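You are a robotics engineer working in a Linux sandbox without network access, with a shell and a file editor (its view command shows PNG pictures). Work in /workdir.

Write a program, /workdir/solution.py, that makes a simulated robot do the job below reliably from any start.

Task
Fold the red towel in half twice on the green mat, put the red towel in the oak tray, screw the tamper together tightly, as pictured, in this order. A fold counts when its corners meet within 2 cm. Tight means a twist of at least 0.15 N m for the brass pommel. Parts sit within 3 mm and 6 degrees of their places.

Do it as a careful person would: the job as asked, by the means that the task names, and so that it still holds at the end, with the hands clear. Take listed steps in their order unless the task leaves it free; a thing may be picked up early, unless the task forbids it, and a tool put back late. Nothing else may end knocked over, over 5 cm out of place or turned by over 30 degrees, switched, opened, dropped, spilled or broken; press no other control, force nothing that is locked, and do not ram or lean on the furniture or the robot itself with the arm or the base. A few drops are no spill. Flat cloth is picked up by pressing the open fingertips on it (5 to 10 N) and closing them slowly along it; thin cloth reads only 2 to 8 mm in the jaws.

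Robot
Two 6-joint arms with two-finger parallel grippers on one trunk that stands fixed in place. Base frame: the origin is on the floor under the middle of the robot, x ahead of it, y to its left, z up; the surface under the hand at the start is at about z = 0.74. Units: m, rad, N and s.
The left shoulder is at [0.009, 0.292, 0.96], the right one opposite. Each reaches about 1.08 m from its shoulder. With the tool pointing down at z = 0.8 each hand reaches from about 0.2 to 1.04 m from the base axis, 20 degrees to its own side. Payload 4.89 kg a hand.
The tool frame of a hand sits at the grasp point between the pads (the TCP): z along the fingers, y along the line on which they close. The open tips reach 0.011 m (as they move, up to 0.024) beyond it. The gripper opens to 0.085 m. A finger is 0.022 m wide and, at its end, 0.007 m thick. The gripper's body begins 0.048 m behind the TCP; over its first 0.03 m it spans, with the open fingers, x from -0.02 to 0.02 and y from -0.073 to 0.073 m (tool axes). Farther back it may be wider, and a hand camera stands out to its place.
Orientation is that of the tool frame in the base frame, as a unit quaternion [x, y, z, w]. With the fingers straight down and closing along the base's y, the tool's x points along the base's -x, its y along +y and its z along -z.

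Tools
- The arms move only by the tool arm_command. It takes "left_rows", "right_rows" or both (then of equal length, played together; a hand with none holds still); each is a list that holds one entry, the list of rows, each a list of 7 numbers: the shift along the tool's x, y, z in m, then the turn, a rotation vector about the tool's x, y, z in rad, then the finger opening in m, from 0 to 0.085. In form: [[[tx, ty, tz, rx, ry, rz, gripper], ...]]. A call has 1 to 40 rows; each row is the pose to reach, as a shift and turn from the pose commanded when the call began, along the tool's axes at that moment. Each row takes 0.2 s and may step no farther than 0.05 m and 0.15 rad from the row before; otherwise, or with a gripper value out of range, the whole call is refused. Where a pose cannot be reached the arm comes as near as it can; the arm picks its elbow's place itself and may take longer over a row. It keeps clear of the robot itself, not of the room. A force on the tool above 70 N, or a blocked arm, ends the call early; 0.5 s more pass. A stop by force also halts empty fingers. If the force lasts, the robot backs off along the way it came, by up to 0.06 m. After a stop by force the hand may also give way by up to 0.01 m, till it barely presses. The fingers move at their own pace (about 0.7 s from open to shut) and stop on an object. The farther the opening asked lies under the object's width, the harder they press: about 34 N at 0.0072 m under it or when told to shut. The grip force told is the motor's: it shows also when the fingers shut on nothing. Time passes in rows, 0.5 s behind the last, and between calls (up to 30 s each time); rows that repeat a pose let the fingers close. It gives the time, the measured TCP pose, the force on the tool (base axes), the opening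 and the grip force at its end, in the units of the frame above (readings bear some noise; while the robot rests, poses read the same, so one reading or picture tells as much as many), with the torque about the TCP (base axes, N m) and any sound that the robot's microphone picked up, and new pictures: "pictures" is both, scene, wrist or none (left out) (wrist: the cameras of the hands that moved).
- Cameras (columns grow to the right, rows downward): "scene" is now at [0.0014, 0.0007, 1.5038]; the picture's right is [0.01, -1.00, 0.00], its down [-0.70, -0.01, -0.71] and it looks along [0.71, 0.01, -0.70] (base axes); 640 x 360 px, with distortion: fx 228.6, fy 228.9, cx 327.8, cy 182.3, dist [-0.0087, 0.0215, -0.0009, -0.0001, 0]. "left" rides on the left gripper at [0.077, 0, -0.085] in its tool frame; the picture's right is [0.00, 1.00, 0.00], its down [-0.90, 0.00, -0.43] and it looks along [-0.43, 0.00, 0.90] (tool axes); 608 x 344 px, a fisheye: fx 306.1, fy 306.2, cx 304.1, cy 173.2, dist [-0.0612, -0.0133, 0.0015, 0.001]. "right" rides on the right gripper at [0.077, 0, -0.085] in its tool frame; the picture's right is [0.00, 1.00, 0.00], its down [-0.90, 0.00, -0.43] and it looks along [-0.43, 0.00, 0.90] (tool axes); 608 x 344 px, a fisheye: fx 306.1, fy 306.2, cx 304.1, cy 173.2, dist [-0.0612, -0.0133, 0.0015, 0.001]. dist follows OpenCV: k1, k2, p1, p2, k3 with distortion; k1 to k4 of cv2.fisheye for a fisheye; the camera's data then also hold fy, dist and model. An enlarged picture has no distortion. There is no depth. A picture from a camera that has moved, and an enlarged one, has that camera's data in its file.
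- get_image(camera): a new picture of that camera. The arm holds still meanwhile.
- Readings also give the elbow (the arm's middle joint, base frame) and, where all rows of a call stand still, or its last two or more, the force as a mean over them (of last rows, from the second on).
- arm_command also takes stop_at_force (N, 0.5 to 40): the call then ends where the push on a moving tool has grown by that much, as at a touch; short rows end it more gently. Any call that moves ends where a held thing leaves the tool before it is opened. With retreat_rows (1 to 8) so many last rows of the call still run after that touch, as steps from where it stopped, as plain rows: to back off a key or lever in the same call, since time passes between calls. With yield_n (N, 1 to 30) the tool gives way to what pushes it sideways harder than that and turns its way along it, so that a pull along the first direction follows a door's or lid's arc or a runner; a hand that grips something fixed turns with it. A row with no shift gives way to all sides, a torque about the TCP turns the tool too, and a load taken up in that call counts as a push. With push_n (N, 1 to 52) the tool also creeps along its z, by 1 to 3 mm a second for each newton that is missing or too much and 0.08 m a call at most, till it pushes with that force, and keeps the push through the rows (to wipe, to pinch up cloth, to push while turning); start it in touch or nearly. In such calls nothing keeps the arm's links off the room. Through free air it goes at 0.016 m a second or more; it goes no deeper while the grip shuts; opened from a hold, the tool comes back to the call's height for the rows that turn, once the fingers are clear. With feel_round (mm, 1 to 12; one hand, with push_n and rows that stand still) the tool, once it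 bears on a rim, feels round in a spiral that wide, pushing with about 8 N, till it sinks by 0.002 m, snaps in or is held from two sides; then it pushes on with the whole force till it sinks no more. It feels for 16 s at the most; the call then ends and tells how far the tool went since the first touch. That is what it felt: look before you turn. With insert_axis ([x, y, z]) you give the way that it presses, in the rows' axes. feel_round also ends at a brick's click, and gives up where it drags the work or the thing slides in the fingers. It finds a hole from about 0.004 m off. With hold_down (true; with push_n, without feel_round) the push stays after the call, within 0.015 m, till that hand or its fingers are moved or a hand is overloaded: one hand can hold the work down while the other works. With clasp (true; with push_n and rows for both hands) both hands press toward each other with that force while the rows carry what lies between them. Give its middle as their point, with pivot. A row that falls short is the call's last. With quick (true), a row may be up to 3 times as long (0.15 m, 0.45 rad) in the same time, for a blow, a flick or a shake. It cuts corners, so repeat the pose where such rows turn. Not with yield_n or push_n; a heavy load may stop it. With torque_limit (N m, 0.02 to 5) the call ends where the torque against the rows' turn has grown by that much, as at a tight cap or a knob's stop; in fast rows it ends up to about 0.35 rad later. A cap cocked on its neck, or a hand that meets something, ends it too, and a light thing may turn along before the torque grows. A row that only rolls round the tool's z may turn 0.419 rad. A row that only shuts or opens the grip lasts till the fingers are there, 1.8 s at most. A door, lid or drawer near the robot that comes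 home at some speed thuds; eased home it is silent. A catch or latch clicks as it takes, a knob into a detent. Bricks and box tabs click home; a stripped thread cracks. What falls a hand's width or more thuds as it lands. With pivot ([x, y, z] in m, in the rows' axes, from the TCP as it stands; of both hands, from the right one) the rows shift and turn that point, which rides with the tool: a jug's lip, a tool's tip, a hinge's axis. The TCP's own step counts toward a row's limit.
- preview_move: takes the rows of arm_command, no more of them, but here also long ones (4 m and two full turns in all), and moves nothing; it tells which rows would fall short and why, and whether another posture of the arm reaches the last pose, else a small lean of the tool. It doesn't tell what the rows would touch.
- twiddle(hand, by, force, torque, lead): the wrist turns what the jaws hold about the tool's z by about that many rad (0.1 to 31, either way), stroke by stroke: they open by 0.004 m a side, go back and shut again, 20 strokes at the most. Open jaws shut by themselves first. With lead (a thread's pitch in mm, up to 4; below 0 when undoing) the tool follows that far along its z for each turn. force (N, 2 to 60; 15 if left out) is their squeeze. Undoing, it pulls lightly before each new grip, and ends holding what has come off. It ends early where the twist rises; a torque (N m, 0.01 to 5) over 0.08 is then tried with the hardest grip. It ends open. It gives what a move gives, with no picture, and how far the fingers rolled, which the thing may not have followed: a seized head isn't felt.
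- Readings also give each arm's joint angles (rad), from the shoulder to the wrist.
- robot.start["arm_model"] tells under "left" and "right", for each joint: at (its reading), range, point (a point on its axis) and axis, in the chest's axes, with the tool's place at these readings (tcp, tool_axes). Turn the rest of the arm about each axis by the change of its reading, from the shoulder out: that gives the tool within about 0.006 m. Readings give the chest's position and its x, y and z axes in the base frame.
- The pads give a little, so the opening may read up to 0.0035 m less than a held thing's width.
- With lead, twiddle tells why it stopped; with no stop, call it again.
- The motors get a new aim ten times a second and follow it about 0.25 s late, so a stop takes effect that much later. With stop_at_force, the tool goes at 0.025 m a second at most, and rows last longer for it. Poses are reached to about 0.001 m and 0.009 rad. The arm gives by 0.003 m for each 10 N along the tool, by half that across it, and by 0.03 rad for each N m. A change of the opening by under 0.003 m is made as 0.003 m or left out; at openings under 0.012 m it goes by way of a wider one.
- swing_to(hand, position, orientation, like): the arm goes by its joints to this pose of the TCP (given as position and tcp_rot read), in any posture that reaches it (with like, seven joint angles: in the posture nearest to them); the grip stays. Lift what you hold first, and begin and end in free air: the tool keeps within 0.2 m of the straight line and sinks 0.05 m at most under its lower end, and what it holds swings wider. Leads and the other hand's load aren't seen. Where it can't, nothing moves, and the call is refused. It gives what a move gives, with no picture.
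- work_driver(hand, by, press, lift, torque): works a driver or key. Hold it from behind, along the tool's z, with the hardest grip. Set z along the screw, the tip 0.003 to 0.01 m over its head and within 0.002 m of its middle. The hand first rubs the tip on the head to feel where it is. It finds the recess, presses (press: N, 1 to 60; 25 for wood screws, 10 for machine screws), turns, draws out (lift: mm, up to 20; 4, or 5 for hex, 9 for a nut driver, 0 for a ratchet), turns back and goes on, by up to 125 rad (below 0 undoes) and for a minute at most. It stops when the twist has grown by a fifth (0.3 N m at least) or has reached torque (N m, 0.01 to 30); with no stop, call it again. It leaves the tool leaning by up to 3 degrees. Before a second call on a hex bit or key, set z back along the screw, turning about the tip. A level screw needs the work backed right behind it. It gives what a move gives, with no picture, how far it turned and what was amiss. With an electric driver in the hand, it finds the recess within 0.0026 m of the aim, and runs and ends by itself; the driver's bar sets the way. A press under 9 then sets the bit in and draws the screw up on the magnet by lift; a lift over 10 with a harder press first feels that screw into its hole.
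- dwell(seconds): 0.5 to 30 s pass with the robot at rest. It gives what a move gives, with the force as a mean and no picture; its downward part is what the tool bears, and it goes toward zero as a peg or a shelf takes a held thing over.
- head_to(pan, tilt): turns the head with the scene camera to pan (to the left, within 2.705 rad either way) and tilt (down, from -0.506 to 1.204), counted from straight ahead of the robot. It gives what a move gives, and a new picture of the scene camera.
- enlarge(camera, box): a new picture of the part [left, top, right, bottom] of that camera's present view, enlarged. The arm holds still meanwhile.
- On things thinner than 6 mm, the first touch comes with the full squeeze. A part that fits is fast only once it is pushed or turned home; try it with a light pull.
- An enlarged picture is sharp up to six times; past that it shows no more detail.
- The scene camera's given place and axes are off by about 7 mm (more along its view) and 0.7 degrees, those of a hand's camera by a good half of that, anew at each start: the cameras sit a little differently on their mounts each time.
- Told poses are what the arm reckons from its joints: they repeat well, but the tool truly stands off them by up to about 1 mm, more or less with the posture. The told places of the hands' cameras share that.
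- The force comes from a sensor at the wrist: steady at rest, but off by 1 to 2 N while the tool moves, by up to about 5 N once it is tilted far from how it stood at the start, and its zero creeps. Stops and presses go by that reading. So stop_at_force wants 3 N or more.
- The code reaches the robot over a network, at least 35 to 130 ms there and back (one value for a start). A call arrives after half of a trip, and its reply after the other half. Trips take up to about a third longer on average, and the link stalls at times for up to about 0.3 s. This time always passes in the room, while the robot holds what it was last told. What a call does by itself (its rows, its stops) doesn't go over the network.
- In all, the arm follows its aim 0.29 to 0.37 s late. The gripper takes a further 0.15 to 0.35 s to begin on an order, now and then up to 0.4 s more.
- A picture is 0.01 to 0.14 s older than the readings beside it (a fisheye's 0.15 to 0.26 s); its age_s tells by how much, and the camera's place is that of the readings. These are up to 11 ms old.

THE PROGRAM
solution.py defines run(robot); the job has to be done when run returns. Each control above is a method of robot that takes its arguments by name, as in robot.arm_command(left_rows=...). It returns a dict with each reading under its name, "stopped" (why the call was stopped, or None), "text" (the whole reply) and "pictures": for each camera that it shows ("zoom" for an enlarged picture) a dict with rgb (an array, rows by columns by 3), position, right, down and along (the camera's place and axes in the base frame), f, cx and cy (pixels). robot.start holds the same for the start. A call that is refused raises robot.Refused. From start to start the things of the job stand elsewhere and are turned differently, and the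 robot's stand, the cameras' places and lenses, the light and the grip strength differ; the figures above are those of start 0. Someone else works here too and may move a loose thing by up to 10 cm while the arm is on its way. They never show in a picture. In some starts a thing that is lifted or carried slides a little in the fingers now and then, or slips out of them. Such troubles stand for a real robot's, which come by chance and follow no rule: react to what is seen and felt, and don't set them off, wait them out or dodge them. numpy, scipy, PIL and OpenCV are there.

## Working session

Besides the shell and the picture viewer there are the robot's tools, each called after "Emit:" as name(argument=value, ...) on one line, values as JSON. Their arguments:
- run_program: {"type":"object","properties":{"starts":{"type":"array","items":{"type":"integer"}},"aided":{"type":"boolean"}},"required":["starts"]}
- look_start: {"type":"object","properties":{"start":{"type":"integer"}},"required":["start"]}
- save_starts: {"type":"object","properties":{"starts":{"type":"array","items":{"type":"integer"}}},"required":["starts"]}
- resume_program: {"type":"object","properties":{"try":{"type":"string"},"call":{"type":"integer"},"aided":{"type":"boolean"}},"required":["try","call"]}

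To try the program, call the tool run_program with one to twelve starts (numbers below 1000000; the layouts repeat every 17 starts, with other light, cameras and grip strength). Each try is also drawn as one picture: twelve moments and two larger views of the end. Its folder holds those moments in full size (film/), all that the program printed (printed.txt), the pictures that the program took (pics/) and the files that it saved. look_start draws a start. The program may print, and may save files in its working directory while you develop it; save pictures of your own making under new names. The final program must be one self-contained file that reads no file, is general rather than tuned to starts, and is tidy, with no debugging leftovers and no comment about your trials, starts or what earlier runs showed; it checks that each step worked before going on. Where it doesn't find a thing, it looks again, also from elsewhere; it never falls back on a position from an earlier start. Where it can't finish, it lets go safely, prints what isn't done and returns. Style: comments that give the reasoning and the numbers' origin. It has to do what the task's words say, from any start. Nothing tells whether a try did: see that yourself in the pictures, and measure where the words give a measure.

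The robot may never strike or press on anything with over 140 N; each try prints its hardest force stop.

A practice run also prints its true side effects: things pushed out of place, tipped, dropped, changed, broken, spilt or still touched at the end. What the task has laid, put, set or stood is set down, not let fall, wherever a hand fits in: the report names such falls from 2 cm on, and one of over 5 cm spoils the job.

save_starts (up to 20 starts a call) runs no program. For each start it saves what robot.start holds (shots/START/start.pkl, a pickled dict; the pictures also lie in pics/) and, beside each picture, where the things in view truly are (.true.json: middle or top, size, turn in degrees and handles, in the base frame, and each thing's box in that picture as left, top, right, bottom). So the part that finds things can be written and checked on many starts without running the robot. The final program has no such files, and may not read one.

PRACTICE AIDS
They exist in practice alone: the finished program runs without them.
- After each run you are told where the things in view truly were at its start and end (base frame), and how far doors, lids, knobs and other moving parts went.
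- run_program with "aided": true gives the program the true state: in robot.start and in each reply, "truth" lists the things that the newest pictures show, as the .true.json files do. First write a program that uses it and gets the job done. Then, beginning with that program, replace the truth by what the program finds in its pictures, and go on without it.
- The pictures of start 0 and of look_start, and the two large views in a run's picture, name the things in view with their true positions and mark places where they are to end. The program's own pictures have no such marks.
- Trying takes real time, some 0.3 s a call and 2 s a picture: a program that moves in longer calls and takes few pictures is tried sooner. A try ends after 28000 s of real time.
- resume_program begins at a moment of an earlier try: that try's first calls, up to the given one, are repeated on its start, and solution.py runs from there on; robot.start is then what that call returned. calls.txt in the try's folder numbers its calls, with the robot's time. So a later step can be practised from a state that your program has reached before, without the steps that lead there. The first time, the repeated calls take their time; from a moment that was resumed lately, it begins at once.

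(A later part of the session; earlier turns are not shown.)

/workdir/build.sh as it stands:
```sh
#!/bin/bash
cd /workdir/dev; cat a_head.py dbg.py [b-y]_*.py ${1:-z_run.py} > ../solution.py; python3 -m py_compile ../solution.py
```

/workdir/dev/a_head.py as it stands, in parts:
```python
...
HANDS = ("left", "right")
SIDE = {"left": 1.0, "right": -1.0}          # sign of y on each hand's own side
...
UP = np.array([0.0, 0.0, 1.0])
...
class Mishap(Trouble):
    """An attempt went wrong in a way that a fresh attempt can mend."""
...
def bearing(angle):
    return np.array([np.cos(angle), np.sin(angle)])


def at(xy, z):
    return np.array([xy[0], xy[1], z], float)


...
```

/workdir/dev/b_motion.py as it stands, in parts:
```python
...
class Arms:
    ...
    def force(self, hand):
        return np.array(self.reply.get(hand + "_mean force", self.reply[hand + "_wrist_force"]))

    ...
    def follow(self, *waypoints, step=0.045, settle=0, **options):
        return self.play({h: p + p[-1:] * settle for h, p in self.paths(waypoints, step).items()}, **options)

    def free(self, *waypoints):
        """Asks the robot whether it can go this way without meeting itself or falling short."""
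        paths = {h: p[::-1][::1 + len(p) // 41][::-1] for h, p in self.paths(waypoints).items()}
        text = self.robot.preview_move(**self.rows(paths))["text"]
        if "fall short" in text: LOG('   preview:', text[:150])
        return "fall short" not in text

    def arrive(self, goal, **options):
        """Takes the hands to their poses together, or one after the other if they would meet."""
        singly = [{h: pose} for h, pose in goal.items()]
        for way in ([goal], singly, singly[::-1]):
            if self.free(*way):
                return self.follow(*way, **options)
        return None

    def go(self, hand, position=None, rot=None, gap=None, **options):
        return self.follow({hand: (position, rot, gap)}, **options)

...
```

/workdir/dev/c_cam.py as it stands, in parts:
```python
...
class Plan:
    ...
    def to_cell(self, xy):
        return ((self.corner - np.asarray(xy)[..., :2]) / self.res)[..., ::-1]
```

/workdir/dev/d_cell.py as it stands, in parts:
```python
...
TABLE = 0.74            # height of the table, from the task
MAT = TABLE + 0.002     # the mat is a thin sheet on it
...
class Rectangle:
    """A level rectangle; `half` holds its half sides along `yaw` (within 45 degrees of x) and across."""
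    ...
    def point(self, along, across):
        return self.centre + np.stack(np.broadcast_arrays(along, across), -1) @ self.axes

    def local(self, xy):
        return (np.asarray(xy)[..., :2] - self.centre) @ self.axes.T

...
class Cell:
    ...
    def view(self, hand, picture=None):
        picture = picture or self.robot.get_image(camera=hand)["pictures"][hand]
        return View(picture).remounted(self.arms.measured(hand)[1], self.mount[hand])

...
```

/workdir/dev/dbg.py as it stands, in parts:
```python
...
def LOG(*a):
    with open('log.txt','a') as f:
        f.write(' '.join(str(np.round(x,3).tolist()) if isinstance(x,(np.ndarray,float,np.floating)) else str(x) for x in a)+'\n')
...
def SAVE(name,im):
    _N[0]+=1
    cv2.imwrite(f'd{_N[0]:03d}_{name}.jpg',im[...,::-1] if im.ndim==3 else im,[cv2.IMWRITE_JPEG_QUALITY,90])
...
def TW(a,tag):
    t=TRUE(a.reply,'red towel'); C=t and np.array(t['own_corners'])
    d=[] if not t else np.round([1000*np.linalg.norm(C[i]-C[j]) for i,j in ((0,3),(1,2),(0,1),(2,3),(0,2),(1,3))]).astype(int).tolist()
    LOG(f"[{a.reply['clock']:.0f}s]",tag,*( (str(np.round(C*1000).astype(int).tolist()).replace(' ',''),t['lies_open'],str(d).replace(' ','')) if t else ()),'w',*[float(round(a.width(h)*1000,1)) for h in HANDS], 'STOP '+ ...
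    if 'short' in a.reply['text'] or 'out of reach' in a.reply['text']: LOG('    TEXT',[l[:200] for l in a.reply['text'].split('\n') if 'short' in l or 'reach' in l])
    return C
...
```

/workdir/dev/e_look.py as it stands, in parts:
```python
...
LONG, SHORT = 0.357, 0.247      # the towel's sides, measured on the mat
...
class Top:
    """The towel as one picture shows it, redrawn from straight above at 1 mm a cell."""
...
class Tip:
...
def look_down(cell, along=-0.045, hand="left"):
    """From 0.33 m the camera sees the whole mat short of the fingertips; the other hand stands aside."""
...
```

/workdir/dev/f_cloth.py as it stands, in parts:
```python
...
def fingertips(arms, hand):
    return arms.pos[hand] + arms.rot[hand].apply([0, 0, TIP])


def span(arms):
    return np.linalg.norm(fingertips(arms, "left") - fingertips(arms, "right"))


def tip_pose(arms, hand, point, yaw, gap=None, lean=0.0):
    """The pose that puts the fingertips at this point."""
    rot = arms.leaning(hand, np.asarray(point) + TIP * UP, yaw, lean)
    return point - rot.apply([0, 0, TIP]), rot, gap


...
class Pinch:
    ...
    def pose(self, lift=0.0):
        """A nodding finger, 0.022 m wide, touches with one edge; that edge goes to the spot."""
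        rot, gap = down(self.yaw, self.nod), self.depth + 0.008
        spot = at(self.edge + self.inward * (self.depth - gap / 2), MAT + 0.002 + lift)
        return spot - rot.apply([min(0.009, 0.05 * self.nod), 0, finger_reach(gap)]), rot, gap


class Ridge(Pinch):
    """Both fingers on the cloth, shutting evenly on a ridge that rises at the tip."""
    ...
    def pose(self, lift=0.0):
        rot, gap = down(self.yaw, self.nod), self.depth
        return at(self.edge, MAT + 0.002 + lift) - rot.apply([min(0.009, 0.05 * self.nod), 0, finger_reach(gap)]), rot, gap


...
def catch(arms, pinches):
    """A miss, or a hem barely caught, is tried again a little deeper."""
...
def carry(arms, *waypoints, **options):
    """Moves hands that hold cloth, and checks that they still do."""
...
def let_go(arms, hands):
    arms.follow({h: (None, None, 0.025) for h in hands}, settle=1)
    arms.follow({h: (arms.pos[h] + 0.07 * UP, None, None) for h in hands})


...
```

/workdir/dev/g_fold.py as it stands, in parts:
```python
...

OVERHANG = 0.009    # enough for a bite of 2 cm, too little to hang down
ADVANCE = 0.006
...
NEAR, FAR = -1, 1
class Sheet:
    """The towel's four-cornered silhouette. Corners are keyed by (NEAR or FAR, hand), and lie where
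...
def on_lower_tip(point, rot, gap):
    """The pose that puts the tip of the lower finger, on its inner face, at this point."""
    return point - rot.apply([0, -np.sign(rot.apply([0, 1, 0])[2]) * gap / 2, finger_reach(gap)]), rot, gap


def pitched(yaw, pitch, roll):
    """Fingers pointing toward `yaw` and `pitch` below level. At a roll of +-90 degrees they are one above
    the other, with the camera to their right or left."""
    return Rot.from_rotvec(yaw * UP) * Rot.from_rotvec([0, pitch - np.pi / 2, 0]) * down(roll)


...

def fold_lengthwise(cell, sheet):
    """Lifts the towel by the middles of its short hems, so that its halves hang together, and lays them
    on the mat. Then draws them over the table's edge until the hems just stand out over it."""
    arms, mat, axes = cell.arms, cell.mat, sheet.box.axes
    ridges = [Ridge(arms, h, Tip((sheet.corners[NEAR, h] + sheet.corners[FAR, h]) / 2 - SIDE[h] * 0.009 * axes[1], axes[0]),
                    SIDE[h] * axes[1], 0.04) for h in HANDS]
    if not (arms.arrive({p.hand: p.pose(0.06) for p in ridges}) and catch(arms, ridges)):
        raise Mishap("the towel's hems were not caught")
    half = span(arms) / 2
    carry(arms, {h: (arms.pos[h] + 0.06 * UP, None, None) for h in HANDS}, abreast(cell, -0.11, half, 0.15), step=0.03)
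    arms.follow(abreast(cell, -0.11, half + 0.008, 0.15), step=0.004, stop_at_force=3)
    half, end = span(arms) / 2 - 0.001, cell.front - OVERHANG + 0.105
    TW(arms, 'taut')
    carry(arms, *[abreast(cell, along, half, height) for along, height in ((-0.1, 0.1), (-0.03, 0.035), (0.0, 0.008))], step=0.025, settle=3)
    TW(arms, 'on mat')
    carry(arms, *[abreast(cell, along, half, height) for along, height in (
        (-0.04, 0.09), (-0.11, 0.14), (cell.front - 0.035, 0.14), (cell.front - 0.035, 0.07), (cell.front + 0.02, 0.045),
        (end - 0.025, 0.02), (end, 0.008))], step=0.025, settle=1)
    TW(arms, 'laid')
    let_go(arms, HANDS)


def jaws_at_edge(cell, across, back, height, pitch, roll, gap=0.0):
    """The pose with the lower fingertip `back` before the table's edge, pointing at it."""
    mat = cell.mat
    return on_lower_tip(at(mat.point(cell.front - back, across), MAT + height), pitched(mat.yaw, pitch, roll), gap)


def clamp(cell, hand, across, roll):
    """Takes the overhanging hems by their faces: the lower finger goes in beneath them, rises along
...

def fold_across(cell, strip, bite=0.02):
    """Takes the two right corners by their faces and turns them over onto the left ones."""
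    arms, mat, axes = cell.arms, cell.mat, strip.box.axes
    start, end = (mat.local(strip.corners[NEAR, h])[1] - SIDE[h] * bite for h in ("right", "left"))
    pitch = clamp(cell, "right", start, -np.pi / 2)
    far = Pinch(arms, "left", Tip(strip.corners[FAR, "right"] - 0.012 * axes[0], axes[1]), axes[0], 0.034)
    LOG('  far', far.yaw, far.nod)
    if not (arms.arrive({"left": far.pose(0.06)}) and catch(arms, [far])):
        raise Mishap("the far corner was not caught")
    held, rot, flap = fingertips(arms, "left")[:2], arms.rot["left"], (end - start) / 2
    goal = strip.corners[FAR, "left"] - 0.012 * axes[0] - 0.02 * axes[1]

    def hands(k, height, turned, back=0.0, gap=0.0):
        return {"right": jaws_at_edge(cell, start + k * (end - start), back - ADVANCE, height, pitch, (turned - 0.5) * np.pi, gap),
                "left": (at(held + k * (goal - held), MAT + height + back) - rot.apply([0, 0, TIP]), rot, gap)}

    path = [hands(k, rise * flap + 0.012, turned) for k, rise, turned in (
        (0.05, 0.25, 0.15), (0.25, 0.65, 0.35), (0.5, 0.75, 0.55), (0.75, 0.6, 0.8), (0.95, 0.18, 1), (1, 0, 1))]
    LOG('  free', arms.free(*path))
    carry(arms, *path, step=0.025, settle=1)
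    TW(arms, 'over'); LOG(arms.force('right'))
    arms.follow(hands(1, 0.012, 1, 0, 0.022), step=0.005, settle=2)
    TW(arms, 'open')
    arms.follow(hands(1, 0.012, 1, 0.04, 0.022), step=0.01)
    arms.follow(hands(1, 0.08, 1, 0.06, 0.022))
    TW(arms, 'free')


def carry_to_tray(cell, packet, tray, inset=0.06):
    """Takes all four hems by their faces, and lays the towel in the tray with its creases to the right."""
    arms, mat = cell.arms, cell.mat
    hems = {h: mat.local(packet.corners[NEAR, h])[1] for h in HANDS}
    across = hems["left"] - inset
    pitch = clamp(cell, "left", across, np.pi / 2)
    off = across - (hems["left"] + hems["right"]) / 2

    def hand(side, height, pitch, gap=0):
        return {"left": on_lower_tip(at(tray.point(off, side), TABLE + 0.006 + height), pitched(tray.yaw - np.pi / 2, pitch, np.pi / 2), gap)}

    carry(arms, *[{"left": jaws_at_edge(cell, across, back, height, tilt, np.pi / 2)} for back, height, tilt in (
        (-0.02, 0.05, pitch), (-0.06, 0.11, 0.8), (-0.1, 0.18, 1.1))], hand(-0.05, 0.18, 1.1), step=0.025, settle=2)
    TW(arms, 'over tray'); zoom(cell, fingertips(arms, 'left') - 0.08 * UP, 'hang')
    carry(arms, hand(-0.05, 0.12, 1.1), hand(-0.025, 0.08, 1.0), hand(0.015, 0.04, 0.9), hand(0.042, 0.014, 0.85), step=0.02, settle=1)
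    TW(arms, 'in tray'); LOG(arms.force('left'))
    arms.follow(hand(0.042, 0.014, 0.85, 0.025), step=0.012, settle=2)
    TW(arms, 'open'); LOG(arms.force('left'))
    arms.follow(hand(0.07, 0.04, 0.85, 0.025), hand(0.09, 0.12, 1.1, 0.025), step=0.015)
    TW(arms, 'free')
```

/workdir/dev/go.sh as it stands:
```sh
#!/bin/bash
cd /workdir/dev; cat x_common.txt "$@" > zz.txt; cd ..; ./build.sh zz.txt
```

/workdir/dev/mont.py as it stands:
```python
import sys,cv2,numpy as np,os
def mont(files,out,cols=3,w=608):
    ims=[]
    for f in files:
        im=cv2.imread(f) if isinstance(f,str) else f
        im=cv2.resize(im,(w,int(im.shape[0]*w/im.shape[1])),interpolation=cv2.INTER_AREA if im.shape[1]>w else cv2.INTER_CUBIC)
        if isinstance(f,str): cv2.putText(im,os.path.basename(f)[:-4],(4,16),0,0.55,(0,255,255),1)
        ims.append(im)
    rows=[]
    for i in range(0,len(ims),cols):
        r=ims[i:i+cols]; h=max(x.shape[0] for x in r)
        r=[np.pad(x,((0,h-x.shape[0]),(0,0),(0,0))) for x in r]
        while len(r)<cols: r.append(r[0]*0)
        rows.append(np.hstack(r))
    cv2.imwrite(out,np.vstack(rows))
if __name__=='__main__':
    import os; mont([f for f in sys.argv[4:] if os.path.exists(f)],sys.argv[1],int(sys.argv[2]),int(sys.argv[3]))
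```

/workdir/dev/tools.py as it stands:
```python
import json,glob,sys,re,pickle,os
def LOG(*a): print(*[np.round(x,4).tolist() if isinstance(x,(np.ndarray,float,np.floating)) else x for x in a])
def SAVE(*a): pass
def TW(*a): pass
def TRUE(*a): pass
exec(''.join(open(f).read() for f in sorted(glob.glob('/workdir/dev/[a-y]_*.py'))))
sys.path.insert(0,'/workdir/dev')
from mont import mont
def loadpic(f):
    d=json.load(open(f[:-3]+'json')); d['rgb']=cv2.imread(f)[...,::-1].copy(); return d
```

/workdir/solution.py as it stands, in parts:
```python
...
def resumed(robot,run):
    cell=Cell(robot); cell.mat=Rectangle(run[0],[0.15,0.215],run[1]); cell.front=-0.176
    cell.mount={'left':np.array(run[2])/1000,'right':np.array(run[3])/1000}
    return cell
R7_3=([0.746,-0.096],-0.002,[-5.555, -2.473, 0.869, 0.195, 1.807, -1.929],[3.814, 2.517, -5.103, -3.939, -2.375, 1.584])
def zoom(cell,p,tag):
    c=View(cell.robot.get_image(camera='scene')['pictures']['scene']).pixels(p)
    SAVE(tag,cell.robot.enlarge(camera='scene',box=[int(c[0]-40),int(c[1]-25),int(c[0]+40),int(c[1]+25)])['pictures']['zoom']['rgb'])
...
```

Emit:
resume_program(try="runs/053_start3", call=67, aided=true)

```text
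start 3: the program ran to its end; ended at 192 s after 38 calls; force stops 0; side effects: none; picture: runs/056_start3/film.png
truly, at the start (base frame, m): red towel middle [0.783, -0.088, 0.763], its own corners [[0.728, -0.098, 0.743], [0.813, -0.185, 0.749], [0.817, -0.104, 0.795], [0.804, 0.027, 0.743]], 25% lying open; green mat top [0.745, -0.095, 0.742], turned -90.0 degrees; towel tray top [0.723, 0.239, 0.746], turned -91.0 degrees; tamping disc middle [1.057, -0.33, 0.777], turned -48.0 degrees; blue levelling collar middle [0.655, -0.357, 0.745], turned 100.0 degrees; walnut tamper grip middle [0.827, -0.474, 0.758], turned -178.0 degrees; brass pommel middle [0.758, -0.362, 0.749], turned -57.0 degrees; new seal middle [0.675, -0.503, 0.745], turned -90.0 degrees; brass crown disc middle [0.655, -0.581, 0.745], turned -90.0 degrees; knurled nut middle [0.655, -0.653, 0.748], turned -90.0 degrees; cracked seal middle [0.76, -0.503, 0.745], turned -90.0 degrees; oak tray middle [0.723, 0.239, 0.754], turned -91.0 degrees; yellow tray middle [0.72, -0.76, 0.751], turned -90.0 degrees
truly, at the end (base frame, m): red towel middle [0.733, 0.238, 0.755], its own corners [[0.793, 0.301, 0.747], [0.814, 0.281, 0.759], [0.813, 0.296, 0.747], [0.793, 0.302, 0.748]], 22% lying open; green mat top [0.745, -0.095, 0.742], turned -90.0 degrees; towel tray top [0.723, 0.239, 0.746], turned -91.0 degrees; tamping disc middle [1.057, -0.33, 0.777], turned -48.0 degrees; blue levelling collar middle [0.655, -0.357, 0.745], turned 100.0 degrees; walnut tamper grip middle [0.827, -0.474, 0.758], turned -178.0 degrees; brass pommel middle [0.758, -0.362, 0.749], turned -57.0 degrees; new seal middle [0.675, -0.503, 0.745], turned -90.0 degrees; oak tray middle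 [0.723, 0.239, 0.754], turned -91.0 degrees; cracked seal middle [0.76, -0.503, 0.745], turned -90.0 degrees; brass crown disc middle [0.655, -0.581, 0.745], turned -90.0 degrees; knurled nut middle [0.655, -0.653, 0.748], turned -90.0 degrees; yellow tray middle [0.72, -0.76, 0.751], turned -90.0 degrees; leaflet middle [1.009, -0.67, 0.873], turned -90.0 degrees
```

```bash
cd /workdir; cat runs/056*/log.txt | grep -v -e ' down ' | cut -c1-150; python3 dev/mont.py m.png 4 380 runs/056*/d*_{hang,z}.jpg
```

```text
[129s] look [[560,93,736],[564,-258,735],[560,-262,738],[557,93,737]] 0.51 [3,6,351,355,355,351] w 85.2 40.5 
  sheet [0.123, 0.366] 0.008 [0.566, 0.091] 1 [0.566, -0.261] 0 [0.683, 0.102] 4 [0.685, -0.266] 1
  pitch 0.45
[138s] clamped [[560,93,736],[562,-256,755],[560,-258,757],[557,93,737]] 0.53 [3,3,350,352,352,349] w 85.2 2.4 
  far -3.133 0.0
[148s] shut [[561,88,739],[562,-256,755],[560,-258,757],[560,87,740]] 0.5 [2,3,344,345,346,343] w 7.7 2.4 
[150s] up [[561,88,739],[562,-256,755],[560,-258,757],[560,87,740]] 0.5 [2,3,344,345,346,343] w 2.0 2.4 
  free True
[156s] over [[561,88,738],[563,90,762],[560,86,762],[561,87,740]] 0.24 [2,5,24,22,24,22] w 2.0 2.4 
[3.1, 0.7, 1.5]
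[159s] open [[561,88,739],[573,95,768],[560,90,762],[560,87,740]] 0.25 [2,15,32,22,23,32] w 21.9 21.6 
[162s] free [[561,88,740],[564,99,754],[558,96,743],[560,87,742]] 0.26 [2,13,18,9,9,17] w 21.9 21.6 
[167s] look [[561,88,740],[564,99,754],[558,96,743],[560,87,742]] 0.26 [2,13,18,9,9,17] w 85.2 40.5 
  sheet [0.129, 0.185] 0.0 [0.565, 0.101] 0 [0.557, -0.071] 1 [0.685, 0.108] 11 [0.684, -0.078] 3
  pitch 0.45
[177s] clamped [[560,85,742],[570,105,756],[560,103,749],[561,86,749]] 0.26 [7,12,26,17,19,22] w 4.1 40.5 
[183s] over tray [[792,206,927],[810,178,930],[809,201,935],[792,200,934]] 0.1 [9,24,33,17,19,29] w 4.1 40.5 
[186s] in tray [[793,298,756],[811,274,772],[809,294,768],[793,292,767]] 0.2 [13,20,34,16,20,26] w 4.4 40.5 
[3.6, -2.1, 2.7]
[187s] open [[793,299,755],[814,278,762],[811,296,752],[791,299,758]] 0.21 [4,21,31,21,18,31] w 25.2 40.5 
[3.42, -0.76, -0.08]
[190s] free [[793,301,747],[814,281,759],[813,296,747],[793,302,748]] 0.22 [1,19,31,21,21,32] w 25.2 40.5 
[192s] end [[793,301,747],[814,281,759],[813,296,747],[793,302,748]] 0.22 [1,19,31,21,21,32] w 85.2 40.5 
```

View /workdir/m.png

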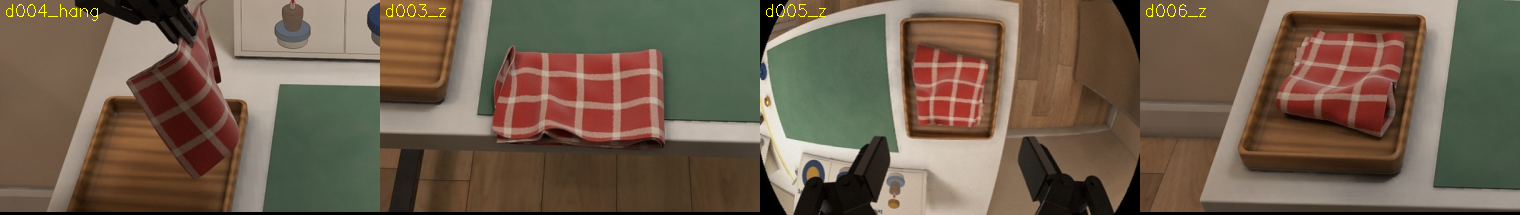

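```bash
cd /workdir; f=$(grep -l "^left near" runs/*/log.txt | head -1); echo $f; grep -E "^(left|right) near (-0.09|0.0) " $f | cut -c1-190
```

```text
runs/016_start3/log.txt
left near -0.09 0 0 0 [np.True_, np.True_] every row is in reach
left near -0.09 0.3 0.3 0 [np.True_, np.True_] every row is in reach
left near -0.09 0.5 0.5 0 [np.True_, np.True_] right hand would fall short: row 1 (row 1: the arm would meet the other arm; short by 0.027 m and 0.035 rad; another posture of the arm reaches
left near -0.09 0 0 0.3 [np.True_, np.True_] every row is in reach
left near -0.09 0.3 0.3 0.3 [np.True_, np.True_] every row is in reach
left near -0.09 0 0 0.5 [np.True_, np.True_] every row is in reach
left near 0.0 0 0 0 [np.True_, np.True_] every row is in reach
left near 0.0 0.3 0.3 0 [np.True_, np.True_] every row is in reach
left near 0.0 0.5 0.5 0 [np.True_, np.True_] every row is in reach
left near 0.0 0 0 0.3 [np.True_, np.True_] every row is in reach
left near 0.0 0.3 0.3 0.3 [np.True_, np.True_] every row is in reach
left near 0.0 0 0 0.5 [np.True_, np.True_] every row is in reach
right near -0.09 0 0 0 [False, np.True_] left hand would fall short: row 1 (row 1: joint 3 at its end (1 is at the shoulder); short by 0.064 m and 0.0 rad; no clear posture reaches the last 
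right near -0.09 0.3 0.3 0 [np.True_, np.True_] every row is in reach
right near -0.09 0.5 0.5 0 [np.True_, np.True_] every row is in reach
right near -0.09 0 0 0.3 [np.True_, np.True_] every row is in reach
right near -0.09 0.3 0.3 0.3 [np.True_, np.True_] every row is in reach
right near -0.09 0 0 0.5 [np.True_, np.True_] every row is in reach
right near 0.0 0 0 0 [np.True_, np.True_] every row is in reach
right near 0.0 0.3 0.3 0 [np.True_, np.True_] every row is in reach
right near 0.0 0.5 0.5 0 [np.True_, np.True_] left hand would fall short: row 1 (row 1: the arm would meet the other arm; short by 0.004 m and 0.0 rad; another posture of the arm reaches the
right near 0.0 0 0 0.3 [np.True_, np.True_] every row is in reach
right near 0.0 0.3 0.3 0.3 [np.True_, np.True_] every row is in reach
right near 0.0 0 0 0.5 [np.True_, np.True_] every row is in reach
```

```bash
cd /workdir/dev; cp g_fold.py old/g_fold_v4.py; python3 - <<'E'
s=open('g_fold.py').read()
i=s.index('def fold_lengthwise'); j=s.index('def jaws_at_edge')
s=s[:i]+'''def fold_hanging(cell, sheet):
    """Lifts the towel by the middles of its long hems, so that its halves hang together, turns it to face
    the robot, and draws it onto the mat. Then lays it again with the short hems just over the table's edge."""
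    arms, mat, axes = cell.arms, cell.mat, sheet.box.axes
    ridges = [Ridge(arms, h, Tip((sheet.corners[end, "left"] + sheet.corners[end, "right"]) / 2 - end * 0.009 * axes[0], axes[1]),
                    -axes[0], 0.04) for h, end in zip(HANDS, (FAR, NEAR))]
    LOG('  ridges', [(round(p.yaw, 2), round(p.nod, 2), round(p.cost, 2)) for p in ridges])
    if not (arms.arrive({p.hand: p.pose(0.06) for p in ridges}) and catch(arms, ridges)):
        raise Mishap("the towel's hems were not caught")
    half, (along, across) = span(arms) / 2, mat.local((fingertips(arms, "left") + fingertips(arms, "right")) / 2)

    def hands(along, height, across=0.02, turned=1.0):
        angle = sheet.box.yaw + turned * (mat.yaw + np.pi / 2 - sheet.box.yaw)
        return {p.hand: tip_pose(arms, p.hand, at(mat.point(along, across) + SIDE[p.hand] * half * bearing(angle), MAT + height),
                                 p.yaw + angle - sheet.box.yaw) for p in ridges}

    def drape(end):
        carry(arms, hands(before, 0.2), hands(before, 0.1), hands(cell.front + 0.04, 0.045), hands(end - 0.03, 0.02), hands(end, 0.008),
              step=0.025, settle=1)

    before = cell.front - 0.04
    path = [hands(along - 0.02, 0.21, across, 0), hands(-0.1, 0.22, across, 0.33), hands(-0.14, 0.22, turned=0.67), hands(before, 0.22)]
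    LOG('  free', arms.free(*path))
    carry(arms, {h: (arms.pos[h] + 0.05 * UP, None, None) for h in HANDS}, *path, step=0.03)
    half += 0.012
    arms.follow(hands(before, 0.22), step=0.004, stop_at_force=3)
    half = span(arms) / 2 - 0.001
    TW(arms, 'taut')
    drape(-mat.half[0] + LONG / 2)
    TW(arms, 'on mat')
    carry(arms, hands(-0.01, 0.1), hands(cell.front + 0.05, 0.19), step=0.03)
    drape(cell.front - OVERHANG + LONG / 2 - 0.014)
    TW(arms, 'laid')
    let_go(arms, HANDS)


'''+s[j:]
s=s.replace("OVERHANG = 0.009 ","OVERHANG = 0.014 ").replace("def fold_across","def fold_over")
s=s.replace("    pitch = clamp(cell, \"right\", start, -np.pi / 2)\n","    end -= 0.008\n    pitch = clamp(cell, \"right\", start, -np.pi / 2)\n")
i=s.index('def carry_to_tray')
s=s[:i]+'''def carry_to_tray(cell, packet, tray, inset=0.04):
    """Takes all four hems by their faces, and lays the towel in the tray with its creases at the far end."""
    arms, mat = cell.arms, cell.mat
    hems = {h: mat.local(packet.corners[NEAR, h])[1] for h in HANDS}
    across = hems["left"] - inset
    pitch = clamp(cell, "left", across, np.pi / 2)
    off = across - (hems["left"] + hems["right"]) / 2

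    def hand(along, height, pitch, gap=0):
        return {"left": on_lower_tip(at(tray.point(along, off), TABLE + 0.006 + height), pitched(tray.yaw, pitch, np.pi / 2), gap)}

    carry(arms, *[{"left": jaws_at_edge(cell, across, back, height, tilt, np.pi / 2)} for back, height, tilt in (
        (-0.02, 0.06, pitch), (-0.07, 0.14, 0.8), (-0.14, 0.22, 1.1))], hand(0.08, 0.22, 1.1), step=0.025, settle=2)
    TW(arms, 'over tray'); zoom(cell, fingertips(arms, 'left') - 0.08 * UP, 'hang')
    carry(arms, hand(0.08, 0.16, 1.1), hand(0.035, 0.1, 1.0), hand(-0.03, 0.045, 0.9), hand(-0.072, 0.014, 0.85), step=0.02, settle=1)
    TW(arms, 'in tray'); LOG(arms.force('left'))
    arms.follow(hand(-0.072, 0.014, 0.85, 0.025), step=0.012, settle=2)
    TW(arms, 'open'); LOG(arms.force('left'))
    arms.follow(hand(-0.1, 0.04, 0.85, 0.025), hand(-0.12, 0.12, 1.1, 0.025), step=0.015)
    TW(arms, 'free')
'''
open('g_fold.py','w').write(s)
E
cat > exp12.txt <<'E'
def run(robot):
    cell=resumed(robot,R7_3); arms=cell.arms
    fold_hanging(cell,Sheet(look_down(cell,-0.08)))
    strip=Sheet(look_down(cell,-0.1)); zoom(cell,at(strip.box.centre,MAT),'z')
    fold_over(cell,strip)
    packet=Sheet(look_down(cell,-0.1)); zoom(cell,at(packet.box.centre,MAT),'z')
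    tray=Rectangle([0.723,0.239],[0.108,0.08],np.radians(-1))
    carry_to_tray(cell,packet,tray)
    arms.go('left',*arms.pose('left',at(tray.centre-[0.03,0],MAT+0.25),0,0.085),settle=2); SAVE('z',cell.view('left').rgb); TW(arms,'end')
    zoom(cell,at(tray.centre,MAT),'z')
E
./go.sh exp12.txt; sed -n '40,50p' ../runs/052*/calls.txt
```

```text
40 81.4 s arm_command
41 82.7 s arm_command
42 86.7 s arm_command
43 87.6 s arm_command
44 87.6 s preview_move
45 90.2 s arm_command
46 90.2 s get_image
47 90.4 s get_image
48 90.4 s enlarge
49 90.5 s preview_move
50 93.6 s arm_command
```

Emit:
resume_program(try="runs/050_start3", call=44, aided=true)

```text
start 3: the program ran to its end; ended at 196 s after 56 calls; force stops 0; side effects: none; picture: runs/057_start3/film.png
truly, at the start (base frame, m): red towel middle [0.783, -0.088, 0.763], its own corners [[0.728, -0.098, 0.743], [0.813, -0.185, 0.749], [0.817, -0.104, 0.795], [0.804, 0.027, 0.743]], 25% lying open; green mat top [0.745, -0.095, 0.742], turned -90.0 degrees; towel tray top [0.723, 0.239, 0.746], turned -91.0 degrees; tamping disc middle [1.057, -0.33, 0.777], turned -48.0 degrees; blue levelling collar middle [0.655, -0.357, 0.745], turned 100.0 degrees; walnut tamper grip middle [0.827, -0.474, 0.758], turned -178.0 degrees; brass pommel middle [0.758, -0.362, 0.749], turned -57.0 degrees; new seal middle [0.675, -0.503, 0.745], turned -90.0 degrees; brass crown disc middle [0.655, -0.581, 0.745], turned -90.0 degrees; knurled nut middle [0.655, -0.653, 0.748], turned -90.0 degrees; cracked seal middle [0.76, -0.503, 0.745], turned -90.0 degrees; oak tray middle [0.723, 0.239, 0.754], turned -91.0 degrees; yellow tray middle [0.72, -0.76, 0.751], turned -90.0 degrees
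truly, at the end (base frame, m): red towel middle [0.719, 0.238, 0.751], its own corners [[0.639, 0.284, 0.749], [0.628, 0.282, 0.747], [0.64, 0.305, 0.748], [0.64, 0.302, 0.747]], 27% lying open; green mat top [0.745, -0.095, 0.742], turned -90.0 degrees; towel tray top [0.723, 0.239, 0.746], turned -91.0 degrees; tamping disc middle [1.057, -0.33, 0.777], turned -48.0 degrees; blue levelling collar middle [0.655, -0.357, 0.745], turned 100.0 degrees; walnut tamper grip middle [0.827, -0.474, 0.758], turned -178.0 degrees; brass pommel middle [0.758, -0.362, 0.749], turned -57.0 degrees; new seal middle [0.675, -0.503, 0.745], turned -90.0 degrees; oak tray middle [0.723, 0.239, 0.754], turned -91.0 degrees; cracked seal middle [0.76, -0.503, 0.745], turned -90.0 degrees; brass crown disc middle [0.655, -0.581, 0.745], turned -90.0 degrees; knurled nut middle [0.655, -0.653, 0.748], turned -90.0 degrees; yellow tray middle [0.72, -0.76, 0.751], turned -90.0 degrees; leaflet middle [1.009, -0.67, 0.873], turned -90.0 degrees
```

```bash
cd /workdir; cat runs/057*/log.txt | grep -v -e ' down ' | cut -c1-150; python3 dev/mont.py m.png 5 300 runs/057*/d*_{hang,z}.jpg
```

```text
[91s] look [[863,91,747],[865,-248,753],[638,-275,743],[618,80,743]] 0.98 [245,229,339,356,430,411] w 85.2 39.9 
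  sheet [0.254, 0.362] 0.038 [0.621, 0.08] 0 [0.637, -0.276] 2 [0.867, 0.093] 0 [0.883, -0.264] 12
  ridges [(np.float64(0.04), np.float64(0.21), np.float64(0.42)), (np.float64(0.04), np.float64(0.0), np.float64(0.0))]
[105s] shut [[862,78,746],[866,-237,753],[633,-263,743],[618,67,743]] 0.94 [244,235,315,330,411,392] w 4.4 3.2 
[108s] up [[863,76,745],[866,-237,753],[633,-261,743],[617,66,743]] 0.92 [246,234,313,327,408,392] w 1.5 2.7 
  free True
[114s] taut [[512,33,801],[539,23,810],[530,-204,796],[529,-206,799]] 0.05 [240,228,30,4,238,229] w 1.5 2.7 STOP stopped in row 4 (left hand): the for
[118s] on mat [[616,37,751],[614,38,743],[611,-208,744],[612,-208,745]] 0.49 [245,246,8,1,245,246] w 1.5 2.7 
[126s] laid [[560,36,747],[562,36,736],[557,-209,740],[558,-208,742]] 0.5 [244,245,11,2,245,244] w 1.5 2.7 
[131s] look [[559,36,747],[562,36,735],[557,-209,740],[558,-208,742]] 0.52 [244,245,12,2,245,244] w 84.8 39.9 
  sheet [0.183, 0.255] -0.007 [0.559, 0.036] 3 [0.557, -0.2] 0 [0.74, 0.038] 0 [0.739, -0.214] 2
  pitch 0.45
[142s] clamped [[559,36,747],[562,36,735],[559,-205,756],[560,-204,758]] 0.51 [240,242,12,2,241,241] w 84.8 2.4 
  far -2.948 0.0
[151s] shut [[568,30,747],[565,35,739],[559,-205,757],[560,-205,758]] 0.48 [235,241,10,1,235,241] w 3.6 2.4 
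[152s] up [[568,31,747],[565,35,739],[559,-205,757],[561,-205,758]] 0.48 [236,241,9,2,236,241] w 3.6 2.4 
  free True
[158s] over [[568,35,748],[565,36,739],[566,33,770],[562,31,762]] 0.22 [16,31,10,9,22,24] w 3.6 2.4 
[4.1, 0.0, 1.8]
[160s] open [[568,35,747],[565,36,739],[574,58,749],[568,50,744]] 0.25 [15,26,9,11,24,15] w 21.6 21.6 
[163s] free [[567,35,743],[565,37,741],[570,58,747],[567,52,741]] 0.27 [17,22,3,9,24,15] w 21.6 21.6 
[168s] look [[567,35,743],[565,37,741],[570,58,747],[567,52,741]] 0.27 [17,22,3,9,24,15] w 85.2 40.5 
  sheet [0.183, 0.138] -0.037 [0.569, 0.054] 2 [0.555, -0.069] 4 [0.748, 0.061] 17 [0.736, -0.08] 2
  pitch 0.45
[179s] clamped [[568,34,753],[566,34,753],[567,57,754],[566,53,751]] 0.27 [19,23,2,5,23,19] w 4.1 40.5 
[184s] over tray [[800,277,973],[798,278,975],[803,301,976],[802,297,974]] 0.08 [20,24,3,5,24,19] w 4.1 40.5 
[189s] in tray [[644,282,767],[642,283,768],[646,306,769],[644,301,766]] 0.26 [19,23,2,6,24,18] w 4.1 40.5 
[2.5, 0.7, -1.8]
[190s] open [[646,281,769],[642,282,770],[644,304,767],[643,300,767]] 0.25 [19,22,4,4,23,18] w 25.2 40.5 
[1.84, 0.46, -2.38]
[193s] free [[639,284,749],[628,282,747],[640,305,748],[640,302,747]] 0.27 [18,26,11,3,21,23] w 25.2 40.5 
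[196s] end [[639,284,749],[628,282,747],[640,305,748],[640,302,747]] 0.27 [18,26,11,3,21,23] w 84.8 40.5 
```

View /workdir/m.png

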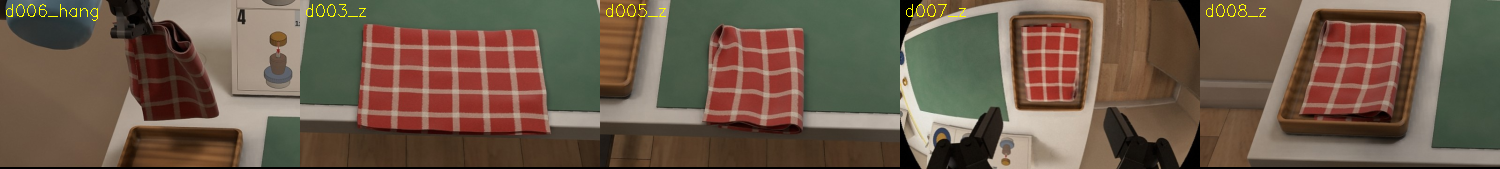

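```bash
cd /workdir; ls runs/057*/k*; cat >> dev/tools.py <<'E'
def loadtop(f):
    d=eval(open(f[:-3]+'txt').read()); mat=Rectangle(*d['mat'])
    class V:
        def sample(s,p): return cv2.imread(f)[...,::-1].copy()
    top=Top(V(),mat); top.C=None if d['C'] is None else np.array(d['C']); top.mat=mat
    return top
def drawtop(top,pts=()):
    im=top.rgb.copy(); P=lambda xy: tuple(int(round(v)) for v in top.plan.to_cell(xy))
    cv2.drawContours(im,cv2.findContours(top.mask.astype(np.uint8),0,1)[0],-1,(255,255,0),1)
    if top.C is not None:
        for c in top.C: cv2.circle(im,P(c),2,(0,0,255),-1)
    for p in pts: cv2.circle(im,P(p),4,(0,255,255),1)
    return im[...,::-1].copy()
E
python3 - <<'E'
exec(open('/workdir/dev/tools.py').read())
ims=[]
for f in sorted(glob.glob('/workdir/runs/057*/k*.png'))[1:]:
    top=loadtop(f); s=Sheet(top); ims.append(drawtop(top,s.corners.values())[150:,130:560])
mont(ims,'m.png',2,760)
E
```

```text
runs/057_start3/k001.png
runs/057_start3/k001.txt
runs/057_start3/k002.png
runs/057_start3/k002.txt
runs/057_start3/k004.png
runs/057_start3/k004.txt
  sheet [0.1832, 0.2548] -0.0066 [0.5592, 0.0357] 3 [0.5572, -0.1997] 0 [0.7403, 0.0376] 0 [0.739, -0.2143] 2
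  sheet [0.183, 0.1383] -0.0366 [0.5688, 0.054] 2 [0.5553, -0.0688] 4 [0.7481, 0.0615] 17 [0.7359, -0.0804] 2
```

View /workdir/m.png

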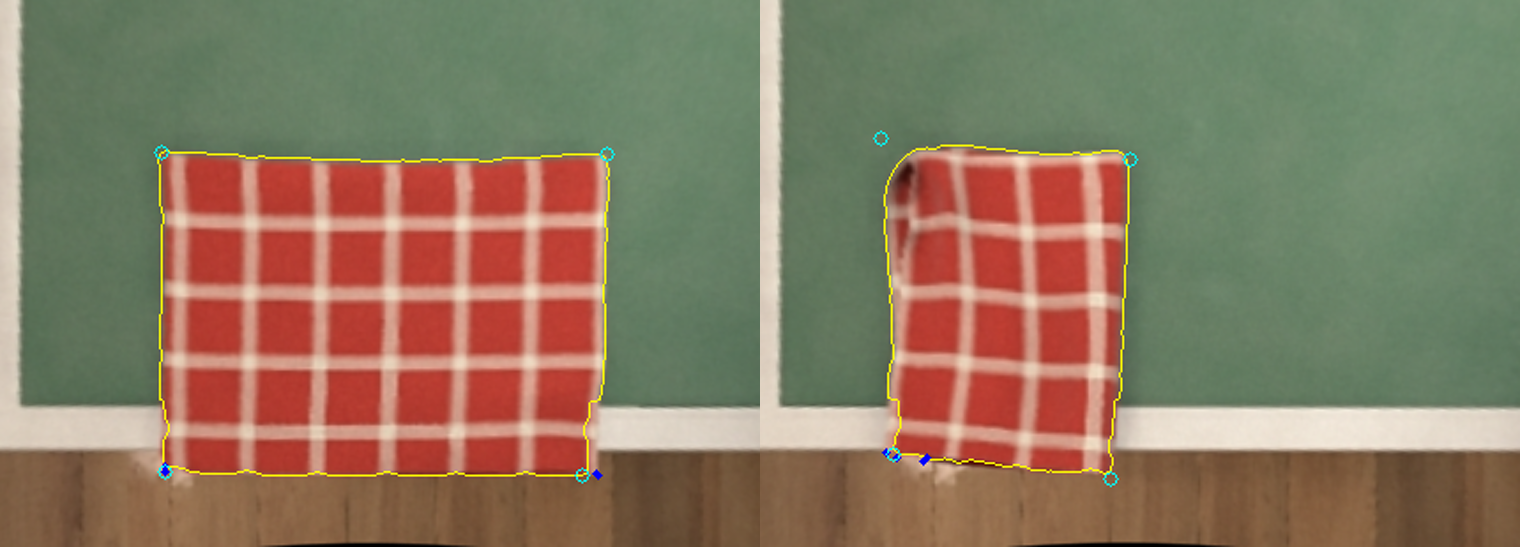

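```bash
cd /workdir; ls; ls dev; wc -l dev/*.py; cat dev/go.sh build.sh dev/build.sh 2>/dev/null
```

```text
__pycache__
build.sh
dev
m.png
m2.png
m_right.png
m_scene.png
pics
runs
shots
solution.py
start0
a_head.py
b_motion.py
base0.py
c_cam.py
claims
cover.py
d_cell.py
dbg.py
e_look.py
exp1.py
exp10.txt
exp11.txt
exp12.txt
exp2.py
exp3.txt
exp4.txt
exp5.txt
exp6.txt
exp7.txt
exp7_lib.txt
exp8.txt
exp8_lib.txt
exp9.txt
exp9_lib.txt
exputil.py
f_cloth.py
g_fold.py
go.sh
h_parts.py
i_tamper.py
kin.py
ktest.py
mont.py
old
pinches.py
plib.py
ptest.py
ptest2.py
ptest3.py
ptest4.py
ptest5.py
short.py
show.sh
t_lib.txt
tools.py
truth.py
vis0.py
x_common.txt
z_run.py
zz.txt
    50 dev/a_head.py
   140 dev/b_motion.py
    48 dev/base0.py
    69 dev/c_cam.py
     9 dev/cover.py
   151 dev/d_cell.py
    36 dev/dbg.py
   129 dev/e_look.py
    76 dev/exp1.py
    16 dev/exp2.py
    44 dev/exputil.py
   267 dev/f_cloth.py
   207 dev/g_fold.py
   180 dev/h_parts.py
   407 dev/i_tamper.py
    43 dev/kin.py
    20 dev/ktest.py
    17 dev/mont.py
    17 dev/pinches.py
    14 dev/plib.py
    28 dev/ptest.py
    22 dev/ptest2.py
    19 dev/ptest3.py
    13 dev/ptest4.py
     9 dev/ptest5.py
    14 dev/short.py
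    23 dev/tools.py
    16 dev/truth.py
    18 dev/vis0.py
    16 dev/z_run.py
  2118 total
#!/bin/bash
cd /workdir/dev; cat x_common.txt "$@" > zz.txt; cd ..; ./build.sh zz.txt
#!/bin/bash
cd /workdir/dev; cat a_head.py dbg.py [b-y]_*.py ${1:-z_run.py} > ../solution.py; python3 -m py_compile ../solution.py
```

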